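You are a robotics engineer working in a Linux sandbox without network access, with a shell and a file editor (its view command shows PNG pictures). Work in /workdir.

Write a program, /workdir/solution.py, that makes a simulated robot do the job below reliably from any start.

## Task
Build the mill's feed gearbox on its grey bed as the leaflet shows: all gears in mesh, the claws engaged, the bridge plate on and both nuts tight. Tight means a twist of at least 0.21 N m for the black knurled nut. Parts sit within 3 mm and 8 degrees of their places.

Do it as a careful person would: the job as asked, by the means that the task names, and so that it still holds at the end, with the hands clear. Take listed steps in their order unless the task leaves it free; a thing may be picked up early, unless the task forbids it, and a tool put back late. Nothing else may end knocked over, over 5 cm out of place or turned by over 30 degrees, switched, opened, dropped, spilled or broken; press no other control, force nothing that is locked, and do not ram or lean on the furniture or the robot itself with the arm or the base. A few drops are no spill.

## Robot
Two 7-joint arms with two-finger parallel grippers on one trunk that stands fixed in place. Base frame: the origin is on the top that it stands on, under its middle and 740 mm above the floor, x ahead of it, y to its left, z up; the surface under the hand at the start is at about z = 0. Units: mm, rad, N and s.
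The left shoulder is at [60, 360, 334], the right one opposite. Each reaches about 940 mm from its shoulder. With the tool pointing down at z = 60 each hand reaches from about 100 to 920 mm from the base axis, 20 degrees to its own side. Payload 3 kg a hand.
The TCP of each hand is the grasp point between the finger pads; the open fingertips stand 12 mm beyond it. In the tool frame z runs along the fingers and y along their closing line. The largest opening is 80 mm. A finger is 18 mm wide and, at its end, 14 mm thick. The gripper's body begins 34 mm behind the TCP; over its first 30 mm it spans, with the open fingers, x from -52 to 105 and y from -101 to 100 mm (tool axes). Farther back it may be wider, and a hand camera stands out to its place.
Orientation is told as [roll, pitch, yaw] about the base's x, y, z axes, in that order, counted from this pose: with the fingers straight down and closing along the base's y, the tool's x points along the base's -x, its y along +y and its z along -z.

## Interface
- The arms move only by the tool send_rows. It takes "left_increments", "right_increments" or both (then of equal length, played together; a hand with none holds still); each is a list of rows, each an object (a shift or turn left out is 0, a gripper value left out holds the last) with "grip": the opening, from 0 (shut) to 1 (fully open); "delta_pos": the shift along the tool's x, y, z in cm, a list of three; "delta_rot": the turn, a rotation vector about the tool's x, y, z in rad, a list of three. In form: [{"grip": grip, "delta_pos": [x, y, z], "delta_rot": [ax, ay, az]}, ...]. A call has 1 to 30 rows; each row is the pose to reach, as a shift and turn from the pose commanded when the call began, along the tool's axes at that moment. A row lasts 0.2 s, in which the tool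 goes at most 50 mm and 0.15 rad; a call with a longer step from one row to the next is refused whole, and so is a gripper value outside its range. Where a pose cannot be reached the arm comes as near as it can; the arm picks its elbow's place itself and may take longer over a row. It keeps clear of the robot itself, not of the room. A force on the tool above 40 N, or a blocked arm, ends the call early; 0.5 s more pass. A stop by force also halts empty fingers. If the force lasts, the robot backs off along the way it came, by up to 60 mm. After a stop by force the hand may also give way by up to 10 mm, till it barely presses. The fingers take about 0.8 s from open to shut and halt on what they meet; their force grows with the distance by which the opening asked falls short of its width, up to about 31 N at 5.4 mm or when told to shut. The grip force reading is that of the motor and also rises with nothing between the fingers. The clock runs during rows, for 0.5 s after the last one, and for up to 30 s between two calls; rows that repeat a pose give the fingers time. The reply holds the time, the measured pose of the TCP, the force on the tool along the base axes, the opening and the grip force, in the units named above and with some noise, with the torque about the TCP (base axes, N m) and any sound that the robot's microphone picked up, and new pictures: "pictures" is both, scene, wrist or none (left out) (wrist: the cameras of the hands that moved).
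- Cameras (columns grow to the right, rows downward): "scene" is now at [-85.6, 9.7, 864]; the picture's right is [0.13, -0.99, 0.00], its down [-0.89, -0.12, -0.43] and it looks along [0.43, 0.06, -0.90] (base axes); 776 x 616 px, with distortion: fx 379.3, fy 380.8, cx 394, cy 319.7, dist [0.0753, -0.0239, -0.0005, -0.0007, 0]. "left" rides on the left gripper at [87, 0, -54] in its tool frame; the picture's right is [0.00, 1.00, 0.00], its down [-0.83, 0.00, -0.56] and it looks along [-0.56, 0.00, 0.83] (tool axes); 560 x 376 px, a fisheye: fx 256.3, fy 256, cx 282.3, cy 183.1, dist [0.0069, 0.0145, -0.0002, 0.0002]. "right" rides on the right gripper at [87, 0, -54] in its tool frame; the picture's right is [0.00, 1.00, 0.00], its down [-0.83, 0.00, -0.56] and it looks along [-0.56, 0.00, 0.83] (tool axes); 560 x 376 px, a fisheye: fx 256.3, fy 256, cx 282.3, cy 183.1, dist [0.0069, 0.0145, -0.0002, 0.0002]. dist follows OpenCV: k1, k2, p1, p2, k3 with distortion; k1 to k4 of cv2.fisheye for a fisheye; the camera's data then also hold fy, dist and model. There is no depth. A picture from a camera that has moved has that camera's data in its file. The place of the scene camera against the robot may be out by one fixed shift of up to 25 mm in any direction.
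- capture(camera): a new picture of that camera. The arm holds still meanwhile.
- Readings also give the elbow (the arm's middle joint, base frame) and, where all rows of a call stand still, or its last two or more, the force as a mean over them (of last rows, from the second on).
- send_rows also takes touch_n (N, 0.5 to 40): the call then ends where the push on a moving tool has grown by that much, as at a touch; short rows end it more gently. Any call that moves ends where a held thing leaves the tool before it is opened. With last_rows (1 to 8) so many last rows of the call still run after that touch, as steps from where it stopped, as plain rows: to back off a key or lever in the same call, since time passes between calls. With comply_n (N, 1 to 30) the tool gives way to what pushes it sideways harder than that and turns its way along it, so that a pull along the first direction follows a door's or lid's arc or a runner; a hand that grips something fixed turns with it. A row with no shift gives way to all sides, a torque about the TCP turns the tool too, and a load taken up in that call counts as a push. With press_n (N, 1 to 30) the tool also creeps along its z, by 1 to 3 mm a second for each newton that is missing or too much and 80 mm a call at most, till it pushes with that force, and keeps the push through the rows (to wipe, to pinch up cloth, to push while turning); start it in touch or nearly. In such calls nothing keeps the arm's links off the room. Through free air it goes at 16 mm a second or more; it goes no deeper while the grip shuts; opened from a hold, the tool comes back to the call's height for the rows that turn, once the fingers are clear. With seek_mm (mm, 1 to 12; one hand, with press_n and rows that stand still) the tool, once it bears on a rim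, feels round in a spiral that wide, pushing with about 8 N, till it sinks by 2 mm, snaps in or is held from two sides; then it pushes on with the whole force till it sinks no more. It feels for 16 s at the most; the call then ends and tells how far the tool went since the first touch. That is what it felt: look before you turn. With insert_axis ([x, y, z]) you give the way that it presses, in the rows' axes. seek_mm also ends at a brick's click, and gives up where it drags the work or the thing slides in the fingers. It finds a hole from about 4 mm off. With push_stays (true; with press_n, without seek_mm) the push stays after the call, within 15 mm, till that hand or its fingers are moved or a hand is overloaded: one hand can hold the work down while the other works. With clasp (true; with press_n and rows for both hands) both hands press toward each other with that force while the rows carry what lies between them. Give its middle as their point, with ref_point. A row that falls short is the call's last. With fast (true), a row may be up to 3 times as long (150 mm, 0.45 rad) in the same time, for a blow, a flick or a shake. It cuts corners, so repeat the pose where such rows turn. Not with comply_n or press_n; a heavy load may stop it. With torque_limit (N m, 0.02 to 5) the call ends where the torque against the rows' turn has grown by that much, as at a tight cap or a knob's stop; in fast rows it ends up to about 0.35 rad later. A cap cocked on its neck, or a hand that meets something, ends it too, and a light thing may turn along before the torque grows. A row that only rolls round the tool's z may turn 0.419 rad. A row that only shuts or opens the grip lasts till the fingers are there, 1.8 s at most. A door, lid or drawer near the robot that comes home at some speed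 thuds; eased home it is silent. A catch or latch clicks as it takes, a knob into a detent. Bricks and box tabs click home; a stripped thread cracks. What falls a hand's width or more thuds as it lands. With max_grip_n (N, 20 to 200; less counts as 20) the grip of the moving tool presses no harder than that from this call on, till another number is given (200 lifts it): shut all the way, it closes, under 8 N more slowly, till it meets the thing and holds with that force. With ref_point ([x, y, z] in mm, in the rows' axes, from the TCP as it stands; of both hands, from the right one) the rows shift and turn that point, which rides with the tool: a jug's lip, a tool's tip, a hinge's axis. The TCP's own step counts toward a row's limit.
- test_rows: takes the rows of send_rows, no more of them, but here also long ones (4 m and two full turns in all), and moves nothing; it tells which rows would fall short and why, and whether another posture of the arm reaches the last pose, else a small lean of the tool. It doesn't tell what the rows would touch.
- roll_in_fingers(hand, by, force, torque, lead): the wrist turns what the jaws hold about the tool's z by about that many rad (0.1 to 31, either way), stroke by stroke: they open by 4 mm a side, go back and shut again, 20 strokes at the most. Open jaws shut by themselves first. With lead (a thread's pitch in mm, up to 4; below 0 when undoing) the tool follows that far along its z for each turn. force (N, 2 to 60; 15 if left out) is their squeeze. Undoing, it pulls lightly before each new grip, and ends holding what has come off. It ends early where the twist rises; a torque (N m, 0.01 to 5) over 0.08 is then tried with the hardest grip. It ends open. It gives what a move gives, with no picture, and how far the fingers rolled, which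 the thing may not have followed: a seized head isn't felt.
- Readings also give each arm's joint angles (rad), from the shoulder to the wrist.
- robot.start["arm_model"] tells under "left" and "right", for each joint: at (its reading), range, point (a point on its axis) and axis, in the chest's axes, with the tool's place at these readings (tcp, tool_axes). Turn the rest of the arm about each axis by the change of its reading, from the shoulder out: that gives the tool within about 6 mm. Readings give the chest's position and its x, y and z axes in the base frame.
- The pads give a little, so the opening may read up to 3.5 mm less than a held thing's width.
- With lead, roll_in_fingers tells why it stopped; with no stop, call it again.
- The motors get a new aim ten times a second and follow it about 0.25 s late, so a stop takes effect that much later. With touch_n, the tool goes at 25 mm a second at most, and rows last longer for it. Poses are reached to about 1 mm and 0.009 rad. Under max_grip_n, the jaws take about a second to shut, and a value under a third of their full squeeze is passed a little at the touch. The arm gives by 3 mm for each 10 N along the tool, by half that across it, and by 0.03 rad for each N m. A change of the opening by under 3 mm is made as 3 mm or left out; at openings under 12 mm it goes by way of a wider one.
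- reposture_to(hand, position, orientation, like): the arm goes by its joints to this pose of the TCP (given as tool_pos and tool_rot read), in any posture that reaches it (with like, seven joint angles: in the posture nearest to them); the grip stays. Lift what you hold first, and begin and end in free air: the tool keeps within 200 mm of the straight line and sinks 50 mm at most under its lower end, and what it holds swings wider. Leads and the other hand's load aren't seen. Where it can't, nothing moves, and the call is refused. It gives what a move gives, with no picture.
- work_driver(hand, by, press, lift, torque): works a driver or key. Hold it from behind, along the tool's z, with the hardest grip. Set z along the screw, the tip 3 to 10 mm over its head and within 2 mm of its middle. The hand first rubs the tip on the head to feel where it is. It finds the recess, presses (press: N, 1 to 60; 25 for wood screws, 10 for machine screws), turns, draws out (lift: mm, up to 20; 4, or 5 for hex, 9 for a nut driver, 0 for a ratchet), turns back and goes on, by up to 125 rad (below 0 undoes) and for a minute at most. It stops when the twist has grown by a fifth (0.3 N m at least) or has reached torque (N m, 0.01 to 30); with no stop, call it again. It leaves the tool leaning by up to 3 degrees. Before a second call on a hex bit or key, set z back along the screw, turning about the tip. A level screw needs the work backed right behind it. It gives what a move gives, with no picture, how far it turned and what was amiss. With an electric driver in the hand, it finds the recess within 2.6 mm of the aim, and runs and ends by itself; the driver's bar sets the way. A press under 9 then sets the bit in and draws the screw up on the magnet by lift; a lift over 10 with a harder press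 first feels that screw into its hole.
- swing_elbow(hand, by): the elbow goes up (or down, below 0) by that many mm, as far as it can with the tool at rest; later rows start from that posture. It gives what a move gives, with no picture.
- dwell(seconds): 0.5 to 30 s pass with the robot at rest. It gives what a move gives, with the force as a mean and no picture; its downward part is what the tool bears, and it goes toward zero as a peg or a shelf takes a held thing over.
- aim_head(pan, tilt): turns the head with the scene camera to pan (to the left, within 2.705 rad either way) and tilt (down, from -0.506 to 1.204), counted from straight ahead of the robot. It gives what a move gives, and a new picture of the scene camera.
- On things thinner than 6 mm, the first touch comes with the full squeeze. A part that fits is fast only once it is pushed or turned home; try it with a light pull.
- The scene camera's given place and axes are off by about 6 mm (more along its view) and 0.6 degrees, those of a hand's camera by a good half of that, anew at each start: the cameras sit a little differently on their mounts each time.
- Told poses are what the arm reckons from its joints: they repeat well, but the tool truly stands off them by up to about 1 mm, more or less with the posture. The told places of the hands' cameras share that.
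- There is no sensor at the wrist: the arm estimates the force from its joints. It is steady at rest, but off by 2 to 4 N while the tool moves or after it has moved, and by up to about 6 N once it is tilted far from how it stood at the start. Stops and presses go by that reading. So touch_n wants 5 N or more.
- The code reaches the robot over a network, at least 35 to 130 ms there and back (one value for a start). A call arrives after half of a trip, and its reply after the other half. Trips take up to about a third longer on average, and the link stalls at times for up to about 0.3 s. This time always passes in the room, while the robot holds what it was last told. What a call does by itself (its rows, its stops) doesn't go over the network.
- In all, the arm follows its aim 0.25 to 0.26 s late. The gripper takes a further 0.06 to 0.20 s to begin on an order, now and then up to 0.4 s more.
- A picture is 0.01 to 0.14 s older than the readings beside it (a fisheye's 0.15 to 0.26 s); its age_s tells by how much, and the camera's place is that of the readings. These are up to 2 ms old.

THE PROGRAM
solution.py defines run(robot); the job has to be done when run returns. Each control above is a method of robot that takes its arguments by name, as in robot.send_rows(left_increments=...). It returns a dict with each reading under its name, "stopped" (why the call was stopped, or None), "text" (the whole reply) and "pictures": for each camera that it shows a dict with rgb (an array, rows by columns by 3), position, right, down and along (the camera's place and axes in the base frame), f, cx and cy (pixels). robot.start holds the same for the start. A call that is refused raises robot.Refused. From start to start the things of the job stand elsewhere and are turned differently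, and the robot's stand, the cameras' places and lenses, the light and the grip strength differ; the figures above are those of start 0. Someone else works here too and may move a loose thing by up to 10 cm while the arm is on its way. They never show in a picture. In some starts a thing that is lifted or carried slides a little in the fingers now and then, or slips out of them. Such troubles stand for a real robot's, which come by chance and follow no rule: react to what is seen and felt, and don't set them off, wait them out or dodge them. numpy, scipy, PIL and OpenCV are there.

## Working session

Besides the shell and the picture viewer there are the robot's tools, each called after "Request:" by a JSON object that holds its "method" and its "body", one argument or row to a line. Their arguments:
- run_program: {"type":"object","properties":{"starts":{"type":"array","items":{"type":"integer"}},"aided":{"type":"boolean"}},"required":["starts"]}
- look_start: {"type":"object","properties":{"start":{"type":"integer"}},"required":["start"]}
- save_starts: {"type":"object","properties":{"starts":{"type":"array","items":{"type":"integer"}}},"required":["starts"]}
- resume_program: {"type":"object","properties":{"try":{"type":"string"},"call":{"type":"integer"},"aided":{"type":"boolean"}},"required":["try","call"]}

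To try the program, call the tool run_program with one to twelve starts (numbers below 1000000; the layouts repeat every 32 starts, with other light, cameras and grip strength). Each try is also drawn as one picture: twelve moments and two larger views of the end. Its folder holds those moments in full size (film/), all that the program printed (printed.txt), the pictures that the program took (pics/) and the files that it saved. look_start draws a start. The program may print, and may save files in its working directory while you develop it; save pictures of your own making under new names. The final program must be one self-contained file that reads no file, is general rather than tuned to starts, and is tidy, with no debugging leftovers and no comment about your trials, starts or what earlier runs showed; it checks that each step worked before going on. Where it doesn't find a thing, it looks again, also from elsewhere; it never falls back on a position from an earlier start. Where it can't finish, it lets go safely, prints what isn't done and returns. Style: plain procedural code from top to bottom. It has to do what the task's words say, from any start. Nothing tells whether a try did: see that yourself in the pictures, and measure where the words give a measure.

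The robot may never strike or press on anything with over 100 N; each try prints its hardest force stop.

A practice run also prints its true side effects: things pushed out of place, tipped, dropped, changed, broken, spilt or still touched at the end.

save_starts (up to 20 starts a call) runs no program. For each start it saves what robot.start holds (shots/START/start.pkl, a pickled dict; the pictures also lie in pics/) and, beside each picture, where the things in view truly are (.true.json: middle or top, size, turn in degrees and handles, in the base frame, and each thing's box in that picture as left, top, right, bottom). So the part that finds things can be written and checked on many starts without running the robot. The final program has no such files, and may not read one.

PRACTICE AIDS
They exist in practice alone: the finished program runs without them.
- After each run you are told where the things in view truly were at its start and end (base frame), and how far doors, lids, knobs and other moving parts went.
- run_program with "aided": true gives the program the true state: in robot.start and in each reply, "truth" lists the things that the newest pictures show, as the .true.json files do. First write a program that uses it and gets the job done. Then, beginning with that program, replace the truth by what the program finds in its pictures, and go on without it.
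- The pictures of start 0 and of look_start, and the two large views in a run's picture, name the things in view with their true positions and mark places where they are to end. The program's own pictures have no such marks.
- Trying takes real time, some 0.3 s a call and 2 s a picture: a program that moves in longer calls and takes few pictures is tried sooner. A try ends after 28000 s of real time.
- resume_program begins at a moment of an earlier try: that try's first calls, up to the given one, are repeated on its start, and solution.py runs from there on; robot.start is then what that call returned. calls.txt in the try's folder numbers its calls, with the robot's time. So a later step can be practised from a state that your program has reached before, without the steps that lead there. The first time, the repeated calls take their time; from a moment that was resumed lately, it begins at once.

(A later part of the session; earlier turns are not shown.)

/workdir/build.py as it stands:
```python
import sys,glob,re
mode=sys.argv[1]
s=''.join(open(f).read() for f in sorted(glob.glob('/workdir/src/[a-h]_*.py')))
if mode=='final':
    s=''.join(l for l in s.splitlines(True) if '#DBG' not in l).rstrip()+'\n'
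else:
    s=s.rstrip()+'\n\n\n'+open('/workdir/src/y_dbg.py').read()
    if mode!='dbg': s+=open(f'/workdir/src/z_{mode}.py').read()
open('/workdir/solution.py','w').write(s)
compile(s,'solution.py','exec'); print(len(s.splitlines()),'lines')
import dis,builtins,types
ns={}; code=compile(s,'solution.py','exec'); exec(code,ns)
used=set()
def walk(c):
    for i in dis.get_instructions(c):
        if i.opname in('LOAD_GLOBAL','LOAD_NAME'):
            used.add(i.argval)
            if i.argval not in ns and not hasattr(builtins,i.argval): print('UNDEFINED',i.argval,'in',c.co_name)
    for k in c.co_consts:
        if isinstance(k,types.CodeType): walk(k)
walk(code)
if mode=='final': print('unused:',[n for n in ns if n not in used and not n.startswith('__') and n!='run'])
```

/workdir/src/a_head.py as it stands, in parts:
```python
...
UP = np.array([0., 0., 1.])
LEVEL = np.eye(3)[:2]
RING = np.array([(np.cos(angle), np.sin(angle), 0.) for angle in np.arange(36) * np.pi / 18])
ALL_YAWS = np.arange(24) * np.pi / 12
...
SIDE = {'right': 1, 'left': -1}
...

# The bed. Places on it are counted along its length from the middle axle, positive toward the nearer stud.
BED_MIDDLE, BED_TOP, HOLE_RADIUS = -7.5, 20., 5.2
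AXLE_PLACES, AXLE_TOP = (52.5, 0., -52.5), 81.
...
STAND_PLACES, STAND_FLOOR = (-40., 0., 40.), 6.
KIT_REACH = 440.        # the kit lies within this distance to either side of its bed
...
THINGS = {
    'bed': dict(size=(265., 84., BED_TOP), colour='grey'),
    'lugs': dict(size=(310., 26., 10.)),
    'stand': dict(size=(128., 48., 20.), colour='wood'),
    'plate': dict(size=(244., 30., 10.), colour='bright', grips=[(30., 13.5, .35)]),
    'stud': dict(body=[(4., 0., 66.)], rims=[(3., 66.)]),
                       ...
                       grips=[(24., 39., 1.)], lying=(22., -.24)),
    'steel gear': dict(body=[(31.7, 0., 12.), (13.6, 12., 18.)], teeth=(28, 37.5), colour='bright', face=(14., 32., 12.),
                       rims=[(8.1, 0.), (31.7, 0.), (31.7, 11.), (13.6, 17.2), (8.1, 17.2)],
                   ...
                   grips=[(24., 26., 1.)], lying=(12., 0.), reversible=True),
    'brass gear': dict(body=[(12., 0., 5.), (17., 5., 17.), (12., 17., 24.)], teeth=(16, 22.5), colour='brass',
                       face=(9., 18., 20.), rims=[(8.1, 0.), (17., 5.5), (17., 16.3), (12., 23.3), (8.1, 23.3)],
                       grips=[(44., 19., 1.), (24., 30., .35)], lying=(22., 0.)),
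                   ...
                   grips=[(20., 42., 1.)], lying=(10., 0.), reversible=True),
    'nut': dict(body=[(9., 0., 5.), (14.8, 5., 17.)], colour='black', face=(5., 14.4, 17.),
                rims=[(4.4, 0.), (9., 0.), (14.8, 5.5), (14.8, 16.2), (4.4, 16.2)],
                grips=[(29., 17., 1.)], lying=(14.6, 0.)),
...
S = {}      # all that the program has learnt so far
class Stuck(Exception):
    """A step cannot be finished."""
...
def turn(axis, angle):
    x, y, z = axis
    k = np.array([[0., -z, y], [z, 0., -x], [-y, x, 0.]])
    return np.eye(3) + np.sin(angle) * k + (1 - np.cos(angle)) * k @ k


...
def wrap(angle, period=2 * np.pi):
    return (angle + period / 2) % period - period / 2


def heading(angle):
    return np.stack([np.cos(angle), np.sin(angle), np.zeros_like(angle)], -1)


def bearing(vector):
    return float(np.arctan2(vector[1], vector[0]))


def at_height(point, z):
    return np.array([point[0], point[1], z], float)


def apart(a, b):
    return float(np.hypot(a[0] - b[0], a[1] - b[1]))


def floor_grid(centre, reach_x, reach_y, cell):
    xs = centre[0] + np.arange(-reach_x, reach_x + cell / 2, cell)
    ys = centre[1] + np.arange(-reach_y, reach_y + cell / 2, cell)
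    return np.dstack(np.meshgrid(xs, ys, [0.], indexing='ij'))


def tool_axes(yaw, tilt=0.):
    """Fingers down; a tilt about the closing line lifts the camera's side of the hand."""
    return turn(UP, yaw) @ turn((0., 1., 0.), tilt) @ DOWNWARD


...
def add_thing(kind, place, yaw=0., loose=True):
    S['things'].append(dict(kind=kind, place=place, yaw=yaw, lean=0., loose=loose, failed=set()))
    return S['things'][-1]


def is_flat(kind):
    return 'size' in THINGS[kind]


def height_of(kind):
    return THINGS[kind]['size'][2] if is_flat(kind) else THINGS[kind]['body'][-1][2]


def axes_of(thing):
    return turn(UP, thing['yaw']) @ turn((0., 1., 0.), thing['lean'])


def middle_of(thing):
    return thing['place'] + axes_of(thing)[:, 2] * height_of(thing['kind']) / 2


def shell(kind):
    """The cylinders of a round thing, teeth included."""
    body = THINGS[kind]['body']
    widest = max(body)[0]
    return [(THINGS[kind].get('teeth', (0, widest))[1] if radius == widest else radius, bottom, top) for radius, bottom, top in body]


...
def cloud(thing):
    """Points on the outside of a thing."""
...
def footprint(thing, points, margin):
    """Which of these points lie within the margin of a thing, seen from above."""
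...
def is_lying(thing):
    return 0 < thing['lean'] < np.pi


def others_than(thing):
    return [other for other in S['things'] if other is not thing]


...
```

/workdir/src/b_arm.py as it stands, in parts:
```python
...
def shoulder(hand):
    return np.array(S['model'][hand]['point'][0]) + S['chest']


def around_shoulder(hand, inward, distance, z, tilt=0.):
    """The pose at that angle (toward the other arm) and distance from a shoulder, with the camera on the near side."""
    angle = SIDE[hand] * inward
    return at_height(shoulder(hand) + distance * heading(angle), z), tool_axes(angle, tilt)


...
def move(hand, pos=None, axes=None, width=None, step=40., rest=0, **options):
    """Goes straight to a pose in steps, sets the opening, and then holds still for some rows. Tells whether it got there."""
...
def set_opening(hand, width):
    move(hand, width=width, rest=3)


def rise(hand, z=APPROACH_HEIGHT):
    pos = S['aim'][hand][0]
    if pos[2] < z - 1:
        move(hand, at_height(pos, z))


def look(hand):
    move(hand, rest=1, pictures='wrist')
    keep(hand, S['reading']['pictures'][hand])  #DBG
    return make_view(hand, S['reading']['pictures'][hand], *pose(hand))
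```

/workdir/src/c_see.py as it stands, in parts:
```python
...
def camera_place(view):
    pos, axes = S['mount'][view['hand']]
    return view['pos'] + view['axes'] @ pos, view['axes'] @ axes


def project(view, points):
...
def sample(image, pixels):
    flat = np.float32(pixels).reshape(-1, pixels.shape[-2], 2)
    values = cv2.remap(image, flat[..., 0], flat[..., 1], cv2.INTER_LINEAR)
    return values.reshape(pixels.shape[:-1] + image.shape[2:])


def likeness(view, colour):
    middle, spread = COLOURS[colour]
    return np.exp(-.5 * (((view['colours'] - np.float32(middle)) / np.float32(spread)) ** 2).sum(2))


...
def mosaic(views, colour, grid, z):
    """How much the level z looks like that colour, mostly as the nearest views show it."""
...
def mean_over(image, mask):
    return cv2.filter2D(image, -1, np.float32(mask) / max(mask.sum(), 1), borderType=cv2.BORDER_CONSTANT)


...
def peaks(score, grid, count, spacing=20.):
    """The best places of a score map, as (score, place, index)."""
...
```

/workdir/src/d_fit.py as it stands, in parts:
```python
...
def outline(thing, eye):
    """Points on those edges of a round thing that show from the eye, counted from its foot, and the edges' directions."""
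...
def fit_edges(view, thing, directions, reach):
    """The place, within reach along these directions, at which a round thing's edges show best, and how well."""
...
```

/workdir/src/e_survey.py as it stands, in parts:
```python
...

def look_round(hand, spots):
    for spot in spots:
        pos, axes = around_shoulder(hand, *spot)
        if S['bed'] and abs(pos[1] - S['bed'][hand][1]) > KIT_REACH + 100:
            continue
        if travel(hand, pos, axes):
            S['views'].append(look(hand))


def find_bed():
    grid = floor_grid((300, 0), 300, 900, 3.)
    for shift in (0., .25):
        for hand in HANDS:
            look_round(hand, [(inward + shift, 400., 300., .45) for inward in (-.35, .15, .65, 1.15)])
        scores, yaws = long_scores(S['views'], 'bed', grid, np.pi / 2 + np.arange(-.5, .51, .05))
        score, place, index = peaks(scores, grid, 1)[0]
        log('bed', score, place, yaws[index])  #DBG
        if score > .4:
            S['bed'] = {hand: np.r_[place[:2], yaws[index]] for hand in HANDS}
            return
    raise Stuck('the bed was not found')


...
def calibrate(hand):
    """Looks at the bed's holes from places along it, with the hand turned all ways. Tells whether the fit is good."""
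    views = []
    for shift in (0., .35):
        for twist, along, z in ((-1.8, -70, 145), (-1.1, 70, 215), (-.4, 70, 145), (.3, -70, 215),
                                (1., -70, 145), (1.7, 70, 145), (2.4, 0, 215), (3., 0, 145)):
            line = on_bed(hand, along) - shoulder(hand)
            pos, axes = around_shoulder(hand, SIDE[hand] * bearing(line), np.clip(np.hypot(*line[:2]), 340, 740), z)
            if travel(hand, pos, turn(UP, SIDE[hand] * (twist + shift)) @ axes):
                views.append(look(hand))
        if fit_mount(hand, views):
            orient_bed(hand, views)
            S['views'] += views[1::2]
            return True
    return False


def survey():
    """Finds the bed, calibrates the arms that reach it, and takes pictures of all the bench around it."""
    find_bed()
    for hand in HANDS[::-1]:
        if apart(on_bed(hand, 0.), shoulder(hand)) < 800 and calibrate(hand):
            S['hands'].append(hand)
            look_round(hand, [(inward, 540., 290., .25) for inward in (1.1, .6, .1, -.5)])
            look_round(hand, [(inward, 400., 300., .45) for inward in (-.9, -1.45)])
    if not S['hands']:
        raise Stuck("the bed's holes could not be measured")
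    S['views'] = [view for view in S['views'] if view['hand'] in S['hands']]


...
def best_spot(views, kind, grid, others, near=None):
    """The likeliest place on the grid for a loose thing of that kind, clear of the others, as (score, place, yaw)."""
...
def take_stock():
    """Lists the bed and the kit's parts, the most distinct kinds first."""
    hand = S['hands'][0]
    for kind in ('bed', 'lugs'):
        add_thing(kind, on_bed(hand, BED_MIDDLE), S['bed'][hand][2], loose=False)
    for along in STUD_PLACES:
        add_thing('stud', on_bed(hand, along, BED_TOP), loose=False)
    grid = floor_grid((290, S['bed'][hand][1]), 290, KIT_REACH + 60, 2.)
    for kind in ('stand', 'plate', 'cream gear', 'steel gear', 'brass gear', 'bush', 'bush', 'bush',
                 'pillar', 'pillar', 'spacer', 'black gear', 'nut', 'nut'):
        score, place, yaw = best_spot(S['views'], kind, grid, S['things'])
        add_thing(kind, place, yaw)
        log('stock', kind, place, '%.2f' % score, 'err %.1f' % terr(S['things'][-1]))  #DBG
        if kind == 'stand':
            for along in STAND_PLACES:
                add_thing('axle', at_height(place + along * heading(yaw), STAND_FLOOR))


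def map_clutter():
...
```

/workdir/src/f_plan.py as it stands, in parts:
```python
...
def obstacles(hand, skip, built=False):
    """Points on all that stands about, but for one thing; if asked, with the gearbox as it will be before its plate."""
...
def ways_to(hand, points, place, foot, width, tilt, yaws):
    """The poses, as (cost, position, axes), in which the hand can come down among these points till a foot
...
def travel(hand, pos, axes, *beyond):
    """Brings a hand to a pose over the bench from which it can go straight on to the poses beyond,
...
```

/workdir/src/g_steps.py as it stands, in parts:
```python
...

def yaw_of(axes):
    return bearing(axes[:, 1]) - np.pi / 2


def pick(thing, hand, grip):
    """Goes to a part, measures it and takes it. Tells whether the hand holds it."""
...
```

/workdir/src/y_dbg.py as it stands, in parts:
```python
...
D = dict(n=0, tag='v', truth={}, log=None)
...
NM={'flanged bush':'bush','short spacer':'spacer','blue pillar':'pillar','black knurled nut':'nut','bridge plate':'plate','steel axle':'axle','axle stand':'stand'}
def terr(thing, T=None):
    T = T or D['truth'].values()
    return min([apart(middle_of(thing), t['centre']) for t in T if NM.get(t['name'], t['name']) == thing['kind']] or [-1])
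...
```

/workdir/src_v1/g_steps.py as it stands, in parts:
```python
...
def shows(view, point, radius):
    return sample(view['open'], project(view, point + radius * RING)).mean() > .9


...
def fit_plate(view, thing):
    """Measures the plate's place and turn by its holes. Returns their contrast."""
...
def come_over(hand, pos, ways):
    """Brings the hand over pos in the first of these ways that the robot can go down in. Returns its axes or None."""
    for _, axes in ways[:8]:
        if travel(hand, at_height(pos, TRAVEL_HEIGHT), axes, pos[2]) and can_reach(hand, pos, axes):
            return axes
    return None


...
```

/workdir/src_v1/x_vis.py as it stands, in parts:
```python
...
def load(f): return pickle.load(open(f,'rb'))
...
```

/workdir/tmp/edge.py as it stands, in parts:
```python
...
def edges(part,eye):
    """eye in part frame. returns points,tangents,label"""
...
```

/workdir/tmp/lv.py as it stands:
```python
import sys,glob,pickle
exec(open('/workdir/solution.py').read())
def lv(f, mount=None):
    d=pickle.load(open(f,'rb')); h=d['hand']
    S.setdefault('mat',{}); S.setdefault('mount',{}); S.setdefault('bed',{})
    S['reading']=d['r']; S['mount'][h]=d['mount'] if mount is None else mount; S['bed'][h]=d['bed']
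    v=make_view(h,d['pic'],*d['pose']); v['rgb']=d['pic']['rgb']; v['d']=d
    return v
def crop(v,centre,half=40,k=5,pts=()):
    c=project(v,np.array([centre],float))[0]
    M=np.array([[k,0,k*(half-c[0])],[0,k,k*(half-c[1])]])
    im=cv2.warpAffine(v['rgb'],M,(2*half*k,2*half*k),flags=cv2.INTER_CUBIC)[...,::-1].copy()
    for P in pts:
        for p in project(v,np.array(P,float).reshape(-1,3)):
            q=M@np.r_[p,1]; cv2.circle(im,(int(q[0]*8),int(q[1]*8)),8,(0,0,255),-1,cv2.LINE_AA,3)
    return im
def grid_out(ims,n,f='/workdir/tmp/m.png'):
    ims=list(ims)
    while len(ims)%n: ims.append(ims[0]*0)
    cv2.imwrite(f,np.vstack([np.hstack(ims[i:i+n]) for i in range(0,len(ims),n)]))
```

```bash
cd /workdir && cat > tmp/a.py <<'E'
exec(open('/workdir/tmp/lv.py').read())
ims=[]
for f in sorted(glob.glob('runs/032_start68/v*_brass.pkl')+glob.glob('runs/032_start68/v*_cream.pkl')+glob.glob('runs/032_start68/v*set_pill*.pkl')):
    if 'set' in f or 'held' in f:
        v=lv(f); T=[(t['name'][:8],t['centre'],t['foot_top_z'],t['tilt'],t['yaw']) for t in v['d']['truth'] if apart(t['centre'],(267,-42))<6]
        print(f[-22:],'yaw %.0f'%np.degrees(yaw_of(v['axes'])),T)
        if 'set' in f: ims.append(crop(v,(267,-42,50),50,4))
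grid_out(ims[:3],3)
E
python3 tmp/a.py
```

```text
68/v068_held_brass.pkl yaw -270 [('flanged ', [267.0, -43.0, 44.0], [20.0, 67.0], 0, 103.0), ('steel ax', [267.0, -43.0, 43.0], [5.0, 81.0], 0, -123.0), ('steel ge', [267.0, -43.0, 36.0], [24.0, 47.0], 0, 7.0), ('brass ge', [267.0, -41.0, 158.0], [147.0, 170.0], 0, -91.0)]
68/v071_held_brass.pkl yaw 75 [('flanged ', [267.0, -43.0, 44.0], [20.0, 67.0], 0, 102.0), ('steel ax', [267.0, -43.0, 43.0], [5.0, 81.0], 0, -123.0), ('steel ge', [267.0, -43.0, 36.0], [24.0, 47.0], 0, 7.0), ('brass ge', [267.0, -42.0, 158.0], [146.0, 169.0], 0, -106.0)]
t68/v072_set_brass.pkl yaw 35 [('flanged ', [267.0, -42.0, 44.0], [20.0, 67.0], 0, 107.0), ('steel ax', [267.0, -42.0, 43.0], [5.0, 81.0], 0, -123.0), ('steel ge', [267.0, -42.0, 36.0], [24.0, 47.0], 0, 11.0), ('brass ge', [267.0, -42.0, 62.0], [48.0, 75.0], 4, -146.0)]
68/v077_held_cream.pkl yaw 90 [('flanged ', [267.0, -42.0, 44.0], [20.0, 67.0], 0, 107.0), ('steel ax', [267.0, -42.0, 43.0], [5.0, 81.0], 0, -123.0), ('steel ge', [267.0, -42.0, 36.0], [24.0, 47.0], 0, 11.0), ('brass ge', [267.0, -42.0, 62.0], [48.0, 75.0], 4, -146.0)]
68/v080_held_cream.pkl yaw 75 [('flanged ', [267.0, -42.0, 44.0], [20.0, 67.0], 0, 107.0), ('steel ax', [267.0, -42.0, 43.0], [5.0, 81.0], 0, -123.0), ('steel ge', [267.0, -42.0, 36.0], [24.0, 47.0], 0, 11.0), ('brass ge', [267.0, -42.0, 59.0], [47.0, 71.0], 0, -145.0)]
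t68/v081_set_cream.pkl yaw 80 [('flanged ', [267.0, -42.0, 44.0], [20.0, 67.0], 0, 107.0), ('steel ax', [267.0, -42.0, 43.0], [5.0, 81.0], 0, -123.0), ('steel ge', [267.0, -42.0, 36.0], [24.0, 47.0], 0, 11.0), ('brass ge', [267.0, -42.0, 59.0], [47.0, 71.0], 0, -141.0)]
t68/v085_set_pilla.pkl yaw -90 [('flanged ', [267.0, -42.0, 44.0], [20.0, 67.0], 0, 107.0), ('steel ax', [267.0, -42.0, 43.0], [5.0, 81.0], 0, -123.0), ('steel ge', [267.0, -42.0, 36.0], [24.0, 47.0], 0, 11.0), ('brass ge', [267.0, -42.0, 59.0], [47.0, 71.0], 0, -141.0)]
t68/v089_set_pilla.pkl yaw -90 [('flanged ', [267.0, -42.0, 44.0], [20.0, 67.0], 0, 107.0), ('steel ax', [267.0, -42.0, 43.0], [5.0, 81.0], 0, -123.0), ('steel ge', [267.0, -42.0, 36.0], [24.0, 47.0], 0, 11.0), ('brass ge', [267.0, -42.0, 59.0], [47.0, 71.0], 0, -141.0)]
```

View /workdir/tmp/m.png

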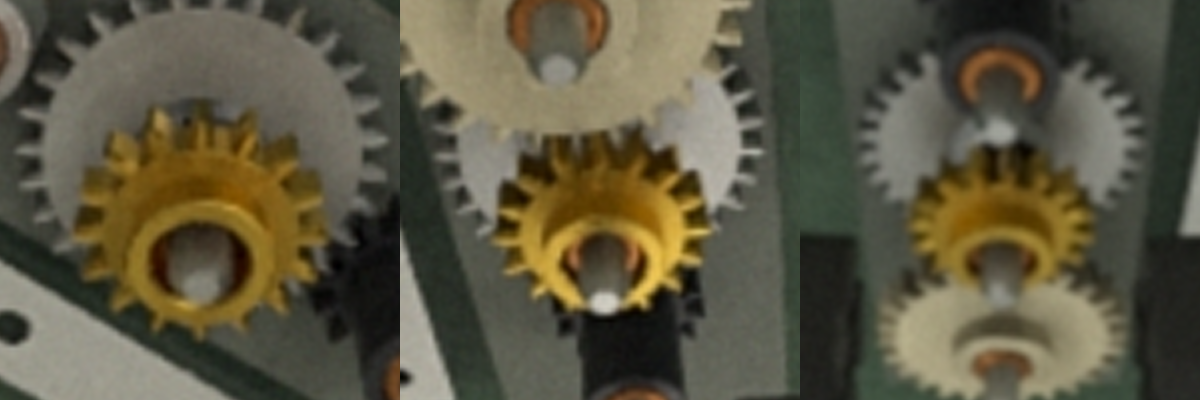

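```bash
cd /workdir
cat > src/f_refind.py <<'E'
# ---------------------------------------------------------------- keeping track of the parts

def shift_thing(thing, place, yaw):
    spin = wrap(yaw - thing['yaw'], np.pi)
    if thing['kind'] == 'stand':
        for axle in S['things']:
            if axle['kind'] == 'axle' and axle['loose'] and axle['place'][2] == STAND_FLOOR:
                axle.update(place=place + turn(UP, spin) @ (axle['place'] - thing['place']), failed=set())
    thing.update(place=place, yaw=thing['yaw'] + spin, failed=set())


def follow_moves(view):
    """Takes note of loose things near the hand that no longer stand where they stood."""
    for thing in S['things']:
        if not thing['loose'] or thing['lean'] or thing['place'][2] > 0 or apart(thing['place'], view['pos']) > 260:
            continue
        others, grid = [other for other in others_than(thing) if other['kind'] != 'axle'], floor_grid(thing['place'], 130, 130, 2.)
        here = best_spot([view], thing['kind'], grid, others, thing['place'])
        if here[0] < .25 and shows(view, thing['place'] + 20 * UP, 15.):
            score, place, yaw = best_spot([view], thing['kind'], grid, others)
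            log('   gone', thing['kind'], thing['place'], '%.2f' % here[0], '-> %.2f' % score, place, 'err %.1f' % terr(thing, S['reading'].get('truth')))  #DBG
            if score > max(.25, 2 * here[0]):
                log('   MOVED', thing['kind'], 'err %.1f' % terr(dict(thing, place=place), S['reading'].get('truth')))  #DBG
                shift_thing(thing, place, yaw)


def posed(thing, middle, yaw, lean):
    """A copy of a round thing in that attitude, resting on the level of that point with its middle over it."""
    copy = dict(thing, place=np.zeros(3), yaw=yaw, lean=lean)
    rest = THINGS[thing['kind']]['lying'][0] if is_lying(copy) else height_of(thing['kind']) if lean else 0.
    return dict(copy, place=middle + at_height(-middle_of(copy), rest))


def silhouette(view, thing):
    mask = np.zeros(view['open'].shape, np.float32)
    pieces = [cloud(thing)] if is_flat(thing['kind']) else [
        thing['place'] + np.vstack([radius * RING + z * UP for z in ends]) @ axes_of(thing).T for radius, *ends in shell(thing['kind'])]
    for points in pieces:
        cv2.fillConvexPoly(mask, cv2.convexHull(np.int32(project(view, points) * 4)), 1, shift=2)
    return mask


def evidence_of(view, thing):
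    """How much each pixel looks like a part of that kind, and how far it counts: other things hide some."""
    known = {False: np.zeros_like(view['open']), True: np.zeros_like(view['open'])}
    for other in others_than(thing):
        low = other['kind'] in ('bed', 'lugs')
        known[low] = np.maximum(known[low], cv2.dilate(silhouette(view, other), np.ones((5, 5))))
    foreign = (1 - np.minimum(2 * likeness(view, 'mat'), 1)) * (1 - known[True])
    coloured = np.minimum(2 * likeness(view, THINGS[thing['kind']]['colour']), 1)
    return np.maximum(coloured, .6 * foreign), view['open'] * (1 - known[False])


def shape_scores(view, evidence, weight, thing, shifts):
    """How well the pixels that look like a part fill its silhouette, and no more, with the part shifted by each of these."""
    inside = silhouette(view, thing)
    wider = cv2.dilate(inside, np.ones((9, 9)))
    x, y, width, height = cv2.boundingRect(np.uint8(wider))
    if min(width, height) < 10:
        return np.zeros(len(shifts))
    middle = project(view, middle_of(thing)[None])
    corners = project(view, middle_of(thing) + shifts) - middle + (x, y)
    means = []
    for mask in (inside, wider - inside):
        mask = mask[y:y + height, x:x + width]
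        total, seen = (sample(cv2.matchTemplate(image, mask, cv2.TM_CCORR), corners) for image in (evidence * weight, weight))
        means.append(total / np.maximum(seen, .5 * mask.sum() + 1))
    return means[0] - means[1]


def fit_attitude(view, thing):
    """Fits a round thing's place, and its yaw if it lies, to its edges. Returns the fitted copy and its score."""
    place, score = fit_edges(view, thing, LEVEL, 6.)
    best = dict(thing, place=place)
    for step in (.12, .04) if is_lying(thing) else ():
        middle = middle_of(best)
        for yaw in best['yaw'] + step * np.array([-2, -1, 1, 2]):
            trial = dict(best, yaw=yaw)
            trial['place'] = trial['place'] + middle - middle_of(trial)
            place, trial_score = fit_edges(view, trial, LEVEL, 1.)
            if trial_score > score:
                best, score = dict(trial, place=place), trial_score
    return best, score


def floor_under(point):
    return BED_TOP if footprint(S['things'][0], point, 0.) else 0.


def identify(views, thing, near):
    """How a round part lies near this point, as a fitted copy and its score."""
    shape, shifts = THINGS[thing['kind']], floor_grid((0, 0), 30, 30, 2.).reshape(-1, 3)
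    groups = [[(0., 0.)], [(yaw, np.pi / 2 - shape['lying'][1]) for yaw in ALL_YAWS[:12]]]
    if not shape.get('reversible'):
        groups += [[(0., np.pi)], [(yaw + np.pi, lean) for yaw, lean in groups[1]]]
    seen, fits = [(view, *evidence_of(view, thing)) for view in views], []
    for floor in {floor_under(near + offset) for offset in 15 * RING[::9]}:
        for group in groups:
            trials = []
            for yaw, lean in group:
                trial = posed(thing, at_height(near, floor), yaw, lean)
                scores = np.mean([shape_scores(*sight, trial, shifts) for sight in seen], 0)
                trials.append((scores.max(), dict(trial, place=trial['place'] + shifts[scores.argmax()])))
            filled, trial = max(trials, key=lambda entry: entry[0])
            fitted = [fit_attitude(view, trial) for view in views]
            spread = np.ptp([middle_of(fit) for fit, _ in fitted], axis=0).max()
            fits.append((filled + np.mean([score for _, score in fitted]) - .01 * spread, fitted[-1][0]))
            log('      try lean %.2f yaw %.2f floor %.0f' % (trial['lean'], trial['yaw'], floor), middle_of(fitted[-1][0]), 'filled %.2f' % filled, np.array([score for _, score in fitted]), 'spread %.1f' % spread)  #DBG
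    return max(fits, key=lambda entry: entry[0])


def likely_places(views, thing):
    """Places that now look like a part of that kind and did not at first, the likeliest first."""
    kind, home = thing['kind'], at_height(thing['place'], 0.)
    grid = floor_grid((270, S['bed'][S['working']][1]), 420, KIT_REACH + 340, 3.)
    size = max(min(max(shell(kind))[0], 14.), 6.)
    total, weight = np.zeros((2,) + grid.shape[:2], np.float32)
    for view in views:
        evidence, counts = evidence_of(view, thing)
        pixels = project(view, grid + size * UP)
        share = sample(counts, pixels) * np.float32(400 / np.maximum(np.linalg.norm(grid - camera_place(view)[0], axis=2), 300)) ** 6
        total += share * sample(evidence, pixels)
        weight += share
    radius = np.linalg.norm(floor_grid((0, 0), 51, 51, 3.), axis=2)
    now = total / (weight + .05)
    scores = mean_over(now, radius < size) - mean_over(now, (radius > 36) & (radius < 51))
    before = cv2.dilate(1 - np.minimum(2 * mosaic(S['views'], 'mat', grid, 4.), 1), np.ones((3, 3)))
    for first in S['stock']:
        before[footprint(first, grid, 10 + height_of(first['kind']) / 2)] = 0
    scores -= .7 * mean_over(before, radius < size) + np.linalg.norm(grid - home, axis=2) / 2500
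    D['map'] = (now, before, scores)  #DBG
    return [place for score, place, _ in peaks(scores, grid, 3, 45.) if score > .12]


def look_closely(place):
    """Up to two close pictures of a place from different sides."""
    for hand in sorted(S['hands'], key=lambda hand: abs(apart(place, shoulder(hand)) - 480) - 100 * (hand == S['working'])):
        points, views = obstacles(hand, None), []
        for tilt in (0., .35, .7):
            ways = ways_to(hand, points, place, tool_axes(0., tilt).T @ (-50 * np.sin(tilt), 0., -105.), 90., tilt, ALL_YAWS)
            for _ in range(2):
                ways = [way for way in ways if all(abs(wrap(yaw_of(way[2]) - yaw_of(view['axes']))) > 1. for view in views)]
                if len(views) < 2 and come_over(hand, ways):
                    pos, axes = S['aim'][hand]
                    move(hand, at_height(pos, 105.), width=80., rest=2)
                    views.append(look(hand))
        if views:
            return views
    return []


def look_about(point):
    hand, views = S['working'], []
    line = point - shoulder(hand)
    for inward in (0., -.35, .35):
        if travel(hand, *around_shoulder(hand, SIDE[hand] * bearing(line) + inward, np.clip(np.hypot(*line[:2]) + 40, 380, 600), 260., .4)):
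            views.append(look(hand))
    return views


def find_again(thing):
    """Looks for a round part that is not where it was: close by, and then all over the bench."""
    rise(S['working'])
    set_opening(S['working'], 80.)
    D['info'] = dict(thing)  #DBG
    for wide in (False, True, True):
        D['tag'] = 'search_' + thing['kind'][:5]  #DBG
        views = look_over_bench() if wide else look_about(thing['place'])
        log('   search', wide, thing['kind'], 'truly', lost_truth(thing))  #DBG
        for place in likely_places(views, thing):
            D['tag'] = 'close_' + thing['kind'][:5]; D['info'] = dict(thing, near=place)  #DBG
            close = look_closely(place)
            score, found = identify(close, thing, place) if close else (0., thing)
            log('   CANDIDATE', thing['kind'], place, '%.2f' % score, middle_of(found), 'lean %.2f yaw %.2f' % (found['lean'], found['yaw']), 'truly', lost_truth(thing))  #DBG
            if score > .75:
                return thing.update(found, failed=set())
    raise Stuck('the %s was not found again' % thing['kind'])


def measure(view, thing):
    """Measures a part's place closely. Tells whether it is there."""
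    if thing['kind'] == 'plate':
        return fit_plate(view, thing)
    found, score = fit_attitude(view, thing)
    log('   fit', thing['kind'], found['place'], 'moved', found['place'] - thing['place'], '%.2f' % (found['yaw'] - thing['yaw']), 'score %.2f' % score, 'truth %.1f' % terr(found, S['reading'].get('truth')))  #DBG
    if score > .35:
        thing.update(found)
    return score > .35


E
python3 - <<'E'
def edit(f,*pairs):
    s=open(f).read()
    for x,y in pairs:
        assert s.count(x)==1,(x,s.count(x)); s=s.replace(x,y)
    open(f,'w').write(s)
open('/workdir/tmp/ed.py','w').write('''def edit(f,*pairs):
    f='/workdir/src/'+f; s=open(f).read()
    for x,y in pairs:
        assert s.count(x)==1,(x,s.count(x)); s=s.replace(x,y)
    open(f,'w').write(s)
def between(f,a,b,new):
    f='/workdir/src/'+f; s=open(f).read()
    i=s.index(a); j=s.index(b,i+1) if b else len(s)
    open(f,'w').write(s[:i]+new+s[j:])
''')
edit('/workdir/src/e_survey.py',
("""def look_round(hand, spots):
    for spot in spots:
""","""def look_round(hand, spots):
    views = []
    for spot in spots:
"""),
("""            S['views'].append(look(hand))

""","""            views.append(look(hand))
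    return views


def look_over_bench():
    return [view for hand in S['hands'] for view in look_round(hand, NEAR_SPOTS + FAR_SPOTS)]

"""),
("            look_round(hand, [(inward + shift, 400., 300., .45) for inward in (-.35, .15, .65, 1.15)])",
 "            S['views'] += look_round(hand, [(inward + shift, *rest) for inward, *rest in NEAR_SPOTS])"),
("""            look_round(hand, [(inward, 540., 290., .25) for inward in (1.1, .6, .1, -.5)])
            look_round(hand, [(inward, 400., 300., .45) for inward in (-.9, -1.45)])
""","""            S['views'] += look_round(hand, FAR_SPOTS)
"""),
("""                add_thing('axle', at_height(place + along * heading(yaw), STAND_FLOOR))
""","""                add_thing('axle', at_height(place + along * heading(yaw), STAND_FLOOR))
    S['stock'] = [dict(thing) for thing in S['things']]
"""))
edit('/workdir/src/a_head.py',
("""
# The bed.""","""
# Where a hand looks over the bench from: angle toward the other arm, distance from its shoulder, height and tilt.
NEAR_SPOTS = [(inward, 400., 300., .45) for inward in (-.35, .15, .65, 1.15)]
FAR_SPOTS = [(inward, 540., 290., .25) for inward in (1.1, .6, .1, -.5)] + [(inward, 400., 300., .45) for inward in (-.9, -1.45)]

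# The bed."""),
("""def tool_axes(yaw""","""def yaw_of(axes):
    return bearing(axes[:, 1]) - np.pi / 2


def tool_axes(yaw"""))
edit('/workdir/src/g_steps.py',("""def yaw_of(axes):
    return bearing(axes[:, 1]) - np.pi / 2


""",""))
open('/workdir/src/y_dbg.py','a').write('''def lost_truth(thing):
    known = [o for o in others_than(thing) if o['kind'] == thing['kind']]
    return [(t['centre'], t['tilt']) for t in S['reading'].get('truth') or [] if NM.get(t['name'], t['name']) == thing['kind'] and all(apart(t['centre'], middle_of(o)) > 8 for o in known)]


''')
E
python3 build.py dbg
cat > tmp/a.py <<'E'
exec(open('/workdir/tmp/lv.py').read())
import time
log=print
ims=[]
for r in ('66','67'):
    fs=sorted(glob.glob(f'runs/032_start{r}/v*_lost*.pkl'))
    groups={}
    for f in fs:
        d=pickle.load(open(f,'rb')); groups.setdefault(tuple(d['info']['place']),[]).append(f)
    for g in groups.values():
        vs=[lv(f) for f in g]; d=vs[-1]['d']; S['things']=d['things']
        th=[t for t in d['things'] if t['kind']==d['info']['kind'] and np.allclose(t['place'],d['info']['place'])][0]
        T=lost_truth(th) if 0 else None
        S['reading']=dict(d['r'],truth=d['truth']); T=lost_truth(th); print(g[0][-24:],T)
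        t0=time.time(); sc,f=identify(vs[:2],th,np.array(T[0][0])+(5,-4,0)); print('  =>',round(sc,2),middle_of(f),f['lean'],round(time.time()-t0,1))
        ims.append(crop(vs[0],T[0][0],35,4,[f['place']+outline(f,camera_place(vs[0])[0])[0]]))
grid_out(ims,4)
E
python3 tmp/a.py
```

```text
1459 lines
rt66/v081_lost_pilla.pkl [([520.0, 263.0, 24.0], 0)]
      try lean 0.00 yaw 0.00 floor 0 [518.8 263.8  24. ] filled 0.69 [0.82 0.85] spread 0.7
      try lean 1.57 yaw 1.83 floor 0 [522.2 253.6  10. ] filled 0.49 [0.41 0.5 ] spread 0.4
  => 1.52 [518.8 263.8  24. ] 0.0 0.3
rt66/v090_lost_pilla.pkl [([233.0, 362.0, 24.0], 0)]
      try lean 0.00 yaw 0.00 floor 0 [232.7 363.8  24. ] filled 0.46 [0.68 0.11] spread 1.1
      try lean 1.57 yaw 2.62 floor 0 [251.8 353.4  10. ] filled 0.34 [0.32 0.16] spread 9.5
  => 0.85 [232.7 363.8  24. ] 0.0 0.2
tart66/v103_lost_nut.pkl [([389.0, -239.0, 15.0], 90)]
      try lean 0.00 yaw 0.00 floor 0 [ 385.8 -235.4    8.5] filled 0.49 [0.44 0.59] spread 0.5
      try lean 1.57 yaw 2.62 floor 0 [ 389.5 -239.4   14.6] filled 0.71 [0.67 0.74] spread 1.1
      try lean 3.14 yaw 0.00 floor 0 [ 385.8 -234.8    8.5] filled 0.51 [0.4  0.54] spread 0.3
      try lean 1.57 yaw 6.02 floor 0 [ 387.6 -240.    14.6] filled 0.64 [0.56 0.6 ] spread 3.9
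  => 1.4 [ 389.5 -239.4   14.6] 1.5707963267948966 0.5
art67/v044_lost_bush.pkl [([483.0, 199.0, 10.0], 96)]
      try lean 0.00 yaw 0.00 floor 0 [470.8 194.5  23.5] filled 0.33 [0.46 0.52] spread 0.3
      try lean 1.67 yaw 0.52 floor 0 [482.4  200.1   10.26] filled 0.73 [0.88 0.89] spread 1.0
      try lean 3.14 yaw 0.00 floor 0 [467.1 205.5  23.5] filled 0.32 [0.49 0.53] spread 5.7
      try lean 1.67 yaw 3.67 floor 0 [482.9  200.7   10.26] filled 0.65 [0.76 0.76] spread 2.3
  => 1.61 [482.4  200.1   10.26] 1.6747963267948967 0.6
art67/v053_lost_bush.pkl [([328.0, 375.0, 10.0], 96)]
      try lean 0.00 yaw 0.00 floor 0 [315.4 381.8  23.5] filled 0.46 [0.62 0.54] spread 3.7
      try lean 1.67 yaw 2.62 floor 0 [327.8  374.8   10.26] filled 0.65 [0.92 0.9 ] spread 0.3
      try lean 3.14 yaw 0.00 floor 0 [323.4 384.7  23.5] filled 0.36 [0.5  0.57] spread 6.1
      try lean 1.67 yaw 5.50 floor 0 [328.2  375.    10.26] filled 0.63 [0.67 0.76] spread 1.9
  => 1.55 [327.8  374.8   10.26] 1.6747963267948967 0.6
rt67/v078_lost_pilla.pkl [([453.0, -160.0, 11.0], 90)]
      try lean 0.00 yaw 0.00 floor 0 [ 452.2 -164.5   24. ] filled 0.51 [0.35 0.51] spread 3.9
      try lean 1.57 yaw 1.31 floor 0 [ 453.4 -158.5   10. ] filled 0.82 [0.75 0.77] spread 0.5
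  => 1.57 [ 453.4 -158.5   10. ] 1.5707963267948966 0.3
tart67/v091_lost_nut.pkl [([409.0, -411.0, 9.0], 0)]
      try lean 0.00 yaw 0.00 floor 0 [ 408.4 -410.8    8.5] filled 0.66 [0.31 0.81] spread 1.0
      try lean 1.57 yaw 0.52 floor 0 [ 403.5 -416.    14.6] filled 0.64 [0.28 0.67] spread 0.8
      try lean 3.14 yaw 0.00 floor 0 [ 409.8 -409.     8.5] filled 0.67 [0.21 0.63] spread 2.7
      try lean 1.57 yaw 3.67 floor 0 [ 412.3 -407.7   14.6] filled 0.65 [0.23 0.57] spread 8.8
  => 1.21 [ 408.4 -410.8    8.5] 0.0 0.5
tart67/v114_lost_nut.pkl [([346.0, -127.0, 9.0], 180)]
      try lean 0.00 yaw 0.00 floor 0 [ 346.4 -125.3    8.5] filled 0.73 [0.86 0.84] spread 1.5
      try lean 1.57 yaw 0.26 floor 0 [ 352.7 -121.9   14.6] filled 0.65 [0.65 0.66] spread 7.0
      try lean 3.14 yaw 0.00 floor 0 [ 345.6 -126.9    8.5] filled 0.76 [0.78 0.79] spread 0.9
      try lean 1.57 yaw 3.67 floor 0 [ 351.9 -118.7   14.6] filled 0.67 [0.65 0.78] spread 7.0
  => 1.57 [ 346.4 -125.3    8.5] 0.0 0.4
```

View /workdir/tmp/m.png

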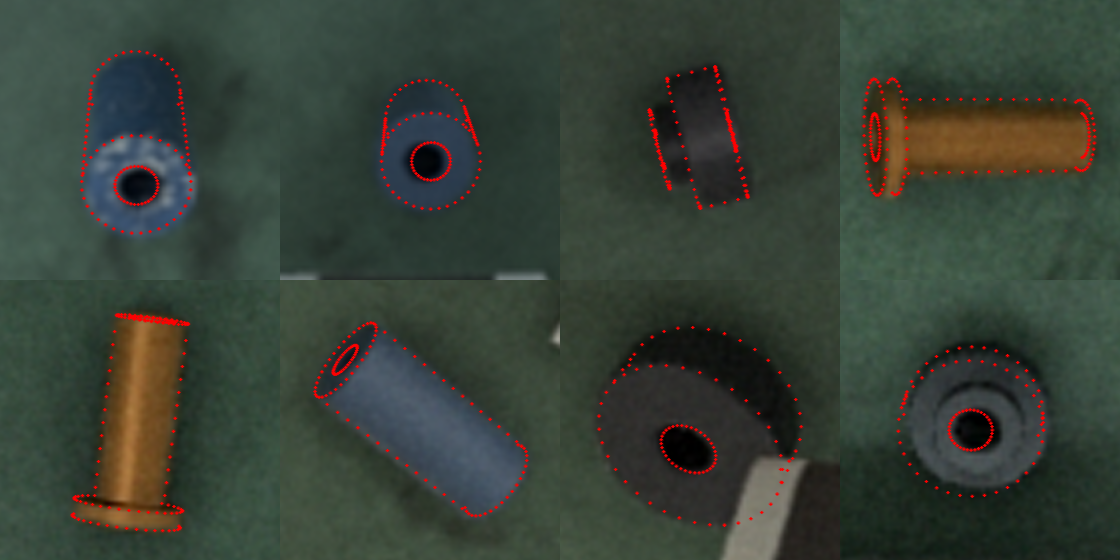

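```bash
cd /workdir && python3 - <<'E'
exec(open('tmp/ed.py').read())
edit('a_head.py',
("'lugs': dict(size=(310., 26., 10.)),","'lugs': dict(size=(310., 26., 10.), colour='grey'),"),
("body=[(12., 0., 5.), (17., 5., 17.), (12., 17., 24.)], teeth","body=[(17., 5., 17.), (12., 17., 24.)], teeth"),
("rims=[(8.1, 0.), (17., 5.5)","rims=[(8.1, 5.5), (17., 5.5)"),
("colour='bright', face=(14., 32., 12.),","colour='bright', face=(14., 32., 12.), height=23.,"),
("THINGS[kind]['body'][-1][2]","THINGS[kind].get('height', THINGS[kind]['body'][-1][2])"),
("body=[(9., 0., 5.), (14.8, 5., 17.)]","body=[(8.7, 0., 5.), (14.8, 5., 17.)]"),
("rims=[(4.4, 0.), (9., 0.), (14.8, 5.5)","rims=[(4.4, .3), (8.7, .3), (8.7, 5.), (14.8, 5.5)"),
)
between('f_refind.py','def evidence_of','def shape_scores','''def evidence_of(view, thing):
    """How much each pixel looks like this part, and whether it counts: flat things are a background, others hide it."""
    coloured = np.minimum(2 * likeness(view, THINGS[thing['kind']]['colour']), 1)
    evidence, weight = np.maximum(coloured, .6 - 1.2 * likeness(view, 'mat')), view['open'].copy()
    for other in others_than(thing):
        covered = cv2.dilate(silhouette(view, other), np.ones((5, 5))) > 0
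        if is_flat(other['kind']):
            evidence[covered] = (coloured * (1 - likeness(view, THINGS[other['kind']]['colour'])))[covered]
        else:
            weight[covered] = 0
    return evidence, weight


''')
between('f_refind.py','def floor_under','def identify','''def floor_under(point):
    return max([0.] + [thing['place'][2] + height_of(thing['kind']) for thing in S['things']
                       if is_flat(thing['kind']) and footprint(thing, point, 0.)])


''')
edit('f_refind.py',
("""            fits.append((filled + np.mean([score for _, score in fitted]) - .01 * spread, fitted[-1][0]))
""","""            edges = [(score - .3) * len(outline(fit, camera_place(view)[0])[0]) / 120 for view, (fit, score) in zip(views, fitted)]
            fits.append((filled + np.mean(edges) - .015 * spread, fitted[-1][0]))
"""),
("np.array([score for _, score in fitted]), 'spread %.1f' % spread)","np.array([score for _, score in fitted]), np.array(edges), 'spread %.1f' % spread, '=> %.2f' % fits[-1][0])"))
E
python3 build.py dbg; python3 tmp/a.py | grep -A5 nut | cut -c1-140
cat > tmp/b.py <<'E'
exec(open('/workdir/tmp/lv.py').read())
from collections import defaultdict
log=lambda *a:None
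R=defaultdict(list)
def face(v,th):
    sh=THINGS[th['kind']]; i,o,z=sh.get('face',(0,2.5,76))
    P=project(v,th['place']+z*UP+np.vstack([RING*(i+(o-i)*k) for k in (.3,.7)]))
    w=sample(v['open'],P); return (sample(likeness(v,sh['colour']),P)*w).sum()/(w.sum()+1)
for f in sorted(glob.glob(sys.argv[1]+'/v*_set*.pkl')+glob.glob(sys.argv[1]+'/v*_held*.pkl')):
    v=lv(f); d=v['d']; S['things']=d['things']
    if '_set' in f:
        th=d['info']; k=th['kind']
        if k=='plate': continue
        T=[t for t in d['truth'] if NM.get(t['name'],t['name'])==k and apart(t['centre'],th['place'])<6]
        p,s=fit_edges(v,dict(th,place=th['place']+10*UP),[UP],14.)
        R['set '+k].append('%.1f/%.2f/%.2f'%(p[2]-T[0]['foot_top_z'][0],s,face(v,dict(th,place=p))))
        nxt={'black gear':('spacer',-105,24),'steel gear':('brass gear',0,42),'spacer':('cream gear',0,47)}.get(k)
    else:
        h=d['info']; k=h['thing']['kind']
        if k=='plate': continue
        foot=v['pos']+v['axes']@h['foot']
        T=[t for t in d['truth'] if NM.get(t['name'],t['name'])==k and np.linalg.norm(t['centre']-foot)<60]
        p,s=fit_edges(v,dict(kind=k,place=foot-3*UP,yaw=0.,lean=0.),[UP],7.)
        R['held '+k].append('%.1f(%.1f)/%.2f'%(p[2]-foot[2],T[0]['centre'][2]-height_of(k)/2-foot[2],s))
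for k in sorted(R): print(k,*R[k][:12])
E
python3 tmp/b.py 'runs/032*'
```

```text
1463 lines
tart66/v103_lost_nut.pkl [([389.0, -239.0, 15.0], 90)]
      try lean 0.00 yaw 0.00 floor 0 [ 385.8 -235.4    8.5] filled 0.49 [0.44 0.59] [0.11 0.24] spread 0.5 => 0.66
      try lean 1.57 yaw 2.62 floor 0 [ 387.7 -238.8   14.6] filled 0.71 [0.67 0.73] [0.42 0.55] spread 0.7 => 1.18
      try lean 3.14 yaw 0.00 floor 0 [ 385.6 -234.7    8.5] filled 0.51 [0.41 0.54] [0.14 0.32] spread 4.4 => 0.67
      try lean 1.57 yaw 6.02 floor 0 [ 383.2 -236.2   14.6] filled 0.64 [0.49 0.62] [0.24 0.32] spread 7.6 => 0.81
  => 1.18 [ 387.7 -238.8   14.6] 1.5707963267948966 0.5
--
tart67/v091_lost_nut.pkl [([409.0, -411.0, 9.0], 0)]
      try lean 0.00 yaw 0.00 floor 0 [ 408.4 -410.8    8.5] filled 0.66 [0.31 0.81] [0.01 0.42] spread 1.0 => 0.86
      try lean 1.57 yaw 0.52 floor 0 [ 403.2 -416.2   14.6] filled 0.64 [0.27 0.63] [-0.04  0.42] spread 5.5 => 0.75
      try lean 3.14 yaw 0.00 floor 0 [ 410.  -408.9    8.5] filled 0.67 [0.2  0.56] [-0.14  0.34] spread 8.5 => 0.64
      try lean 1.57 yaw 3.93 floor 0 [ 406.8 -416.6   14.6] filled 0.65 [0.23 0.57] [-0.06  0.27] spread 3.1 => 0.70
  => 0.86 [ 408.4 -410.8    8.5] 0.0 0.5
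tart67/v114_lost_nut.pkl [([346.0, -127.0, 9.0], 180)]
      try lean 0.00 yaw 0.00 floor 0 [ 346.4 -125.3    8.5] filled 0.73 [0.86 0.84] [0.47 0.45] spread 1.5 => 1.16
      try lean 1.57 yaw 0.26 floor 0 [ 352.6 -121.7   14.6] filled 0.64 [0.64 0.67] [0.34 0.37] spread 8.3 => 0.87
      try lean 3.14 yaw 0.00 floor 0 [ 346.1 -126.4    8.5] filled 0.76 [0.75 0.73] [0.6  0.56] spread 0.4 => 1.33
      try lean 1.57 yaw 3.67 floor 0 [ 352.1 -118.4   14.6] filled 0.67 [0.62 0.75] [0.4  0.58] spread 7.0 => 1.05
  => 1.33 [ 346.1 -126.4    8.5] 3.141592653589793 0.5
held axle -9.9(0.6)/0.23 -10.3(0.2)/0.23 -9.5(-0.2)/0.20 -10.0(0.5)/0.26 -10.1(-0.3)/0.20 -10.0(0.4)/0.15 -10.3(-0.4)/0.16 -9.3(-0.2)/0.23 -1.4(-0.3)/0.01 -7.7(-0.3)/0.17 -7.6(0.5)/0.23 -7.8(0.0)/0.18
held black gear -0.3(0.1)/0.26 -0.1(-0.0)/0.33 -0.1(0.4)/0.24 -10.6(0.2)/0.30 -9.5(-0.1)/0.28 0.5(-0.1)/0.36
held brass gear -0.4(-0.3)/0.73 0.1(-0.9)/0.57 -10.1(-0.8)/0.55 -0.3(0.0)/0.61 -10.4(0.2)/0.53 -10.5(-0.8)/0.54 0.0(-0.0)/0.54
held bush -0.1(-0.3)/0.37 1.2(-0.0)/0.37 0.5(-0.1)/0.41 1.2(-0.1)/0.37 -0.7(0.0)/0.41 1.5(0.1)/0.42 0.1(0.2)/0.38 -0.2(0.7)/0.41 -0.1(-0.1)/0.41 0.0(0.5)/0.44 0.8(-0.5)/0.38 0.1(0.2)/0.37
held cream gear -0.1(0.2)/0.31 0.1(-0.1)/0.28 0.5(0.1)/0.32 -0.1(-0.3)/0.35 -0.1(-0.8)/0.31 -0.6(-0.5)/0.31 0.1(0.1)/0.27 -9.9(-0.7)/0.22 -0.4(-0.3)/0.36
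held nut -0.5(0.5)/0.53 0.1(0.5)/0.55 0.4(-0.0)/0.32 0.3(-0.2)/0.50 0.5(-0.4)/0.56 0.6(-0.5)/0.47
held pillar 0.0(-0.4)/0.47 1.0(0.1)/0.35 -0.8(-0.0)/0.37 -0.2(-0.4)/0.49 0.0(-0.2)/0.41 0.2(-0.4)/0.46 0.2(-0.4)/0.31 0.3(-0.0)/0.18 -9.9(-0.4)/0.25 -0.7(-0.8)/0.47 -0.4(-0.8)/0.51
held spacer 0.2(0.5)/0.31 -0.1(0.1)/0.32 -0.2(-0.5)/0.38 0.6(0.0)/0.30 0.1(0.6)/0.30 0.2(-0.1)/0.31
held steel gear 0.9(0.3)/0.25 0.2(-0.4)/0.30 -10.0(-0.4)/0.28 0.6(-0.2)/0.29 -0.1(-0.2)/0.27 0.0(-0.2)/0.31
set axle -0.1/0.78/0.90 0.4/0.70/0.94 -0.4/0.74/0.94 0.1/0.77/0.93 14.7/0.41/0.00 -0.8/0.35/0.29 -0.4/0.63/0.90 -0.3/0.65/0.90 -1.8/0.53/0.83 0.2/0.65/0.86 0.0/0.68/0.85 -0.3/0.57/0.73
set black gear 1.6/0.64/0.67 0.3/0.62/0.44 -0.4/0.63/0.62 -0.1/0.65/0.48 -0.2/0.69/0.58 -0.1/0.61/0.25
set brass gear 7.7/0.72/0.32 0.6/0.74/0.47 1.7/0.82/0.50 1.2/0.72/0.49 1.4/0.76/0.53 -0.5/0.78/0.52
set bush 0.0/0.86/0.54 0.3/0.85/0.56 -0.7/0.82/0.53 0.7/0.86/0.53 -0.6/0.85/0.56 -0.6/0.84/0.57 -1.0/0.83/0.55 -0.1/0.84/0.58 -0.2/0.85/0.57 -0.9/0.84/0.58 -0.1/0.85/0.55 0.1/0.86/0.57
set cream gear -2.4/0.58/0.80 0.4/0.64/0.83 -0.2/0.58/0.81 -1.4/0.58/0.85 0.8/0.57/0.82 -0.1/0.56/0.77
set nut -0.8/0.80/0.47 -0.6/0.76/0.83 0.2/0.84/0.54 0.9/0.77/0.85 0.6/0.81/0.45 1.4/0.79/0.61
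set pillar 0.4/0.71/0.57 2.0/0.64/0.78 1.5/0.66/0.61 -1.7/0.68/0.57 -1.0/0.63/0.70 -0.5/0.71/0.56 0.8/0.62/0.74 0.2/0.67/0.66 -1.0/0.67/0.52 -1.5/0.72/0.57 -1.0/0.64/0.63
set spacer 1.6/0.69/0.17 -1.5/0.74/0.71 3.2/0.71/0.34 0.4/0.67/0.29 -2.6/0.68/0.29 1.3/0.66/0.17
set steel gear 1.8/0.63/0.70 2.0/0.60/0.61 1.3/0.63/0.79 1.1/0.64/0.73 2.9/0.54/0.54 2.2/0.59/0.51
```

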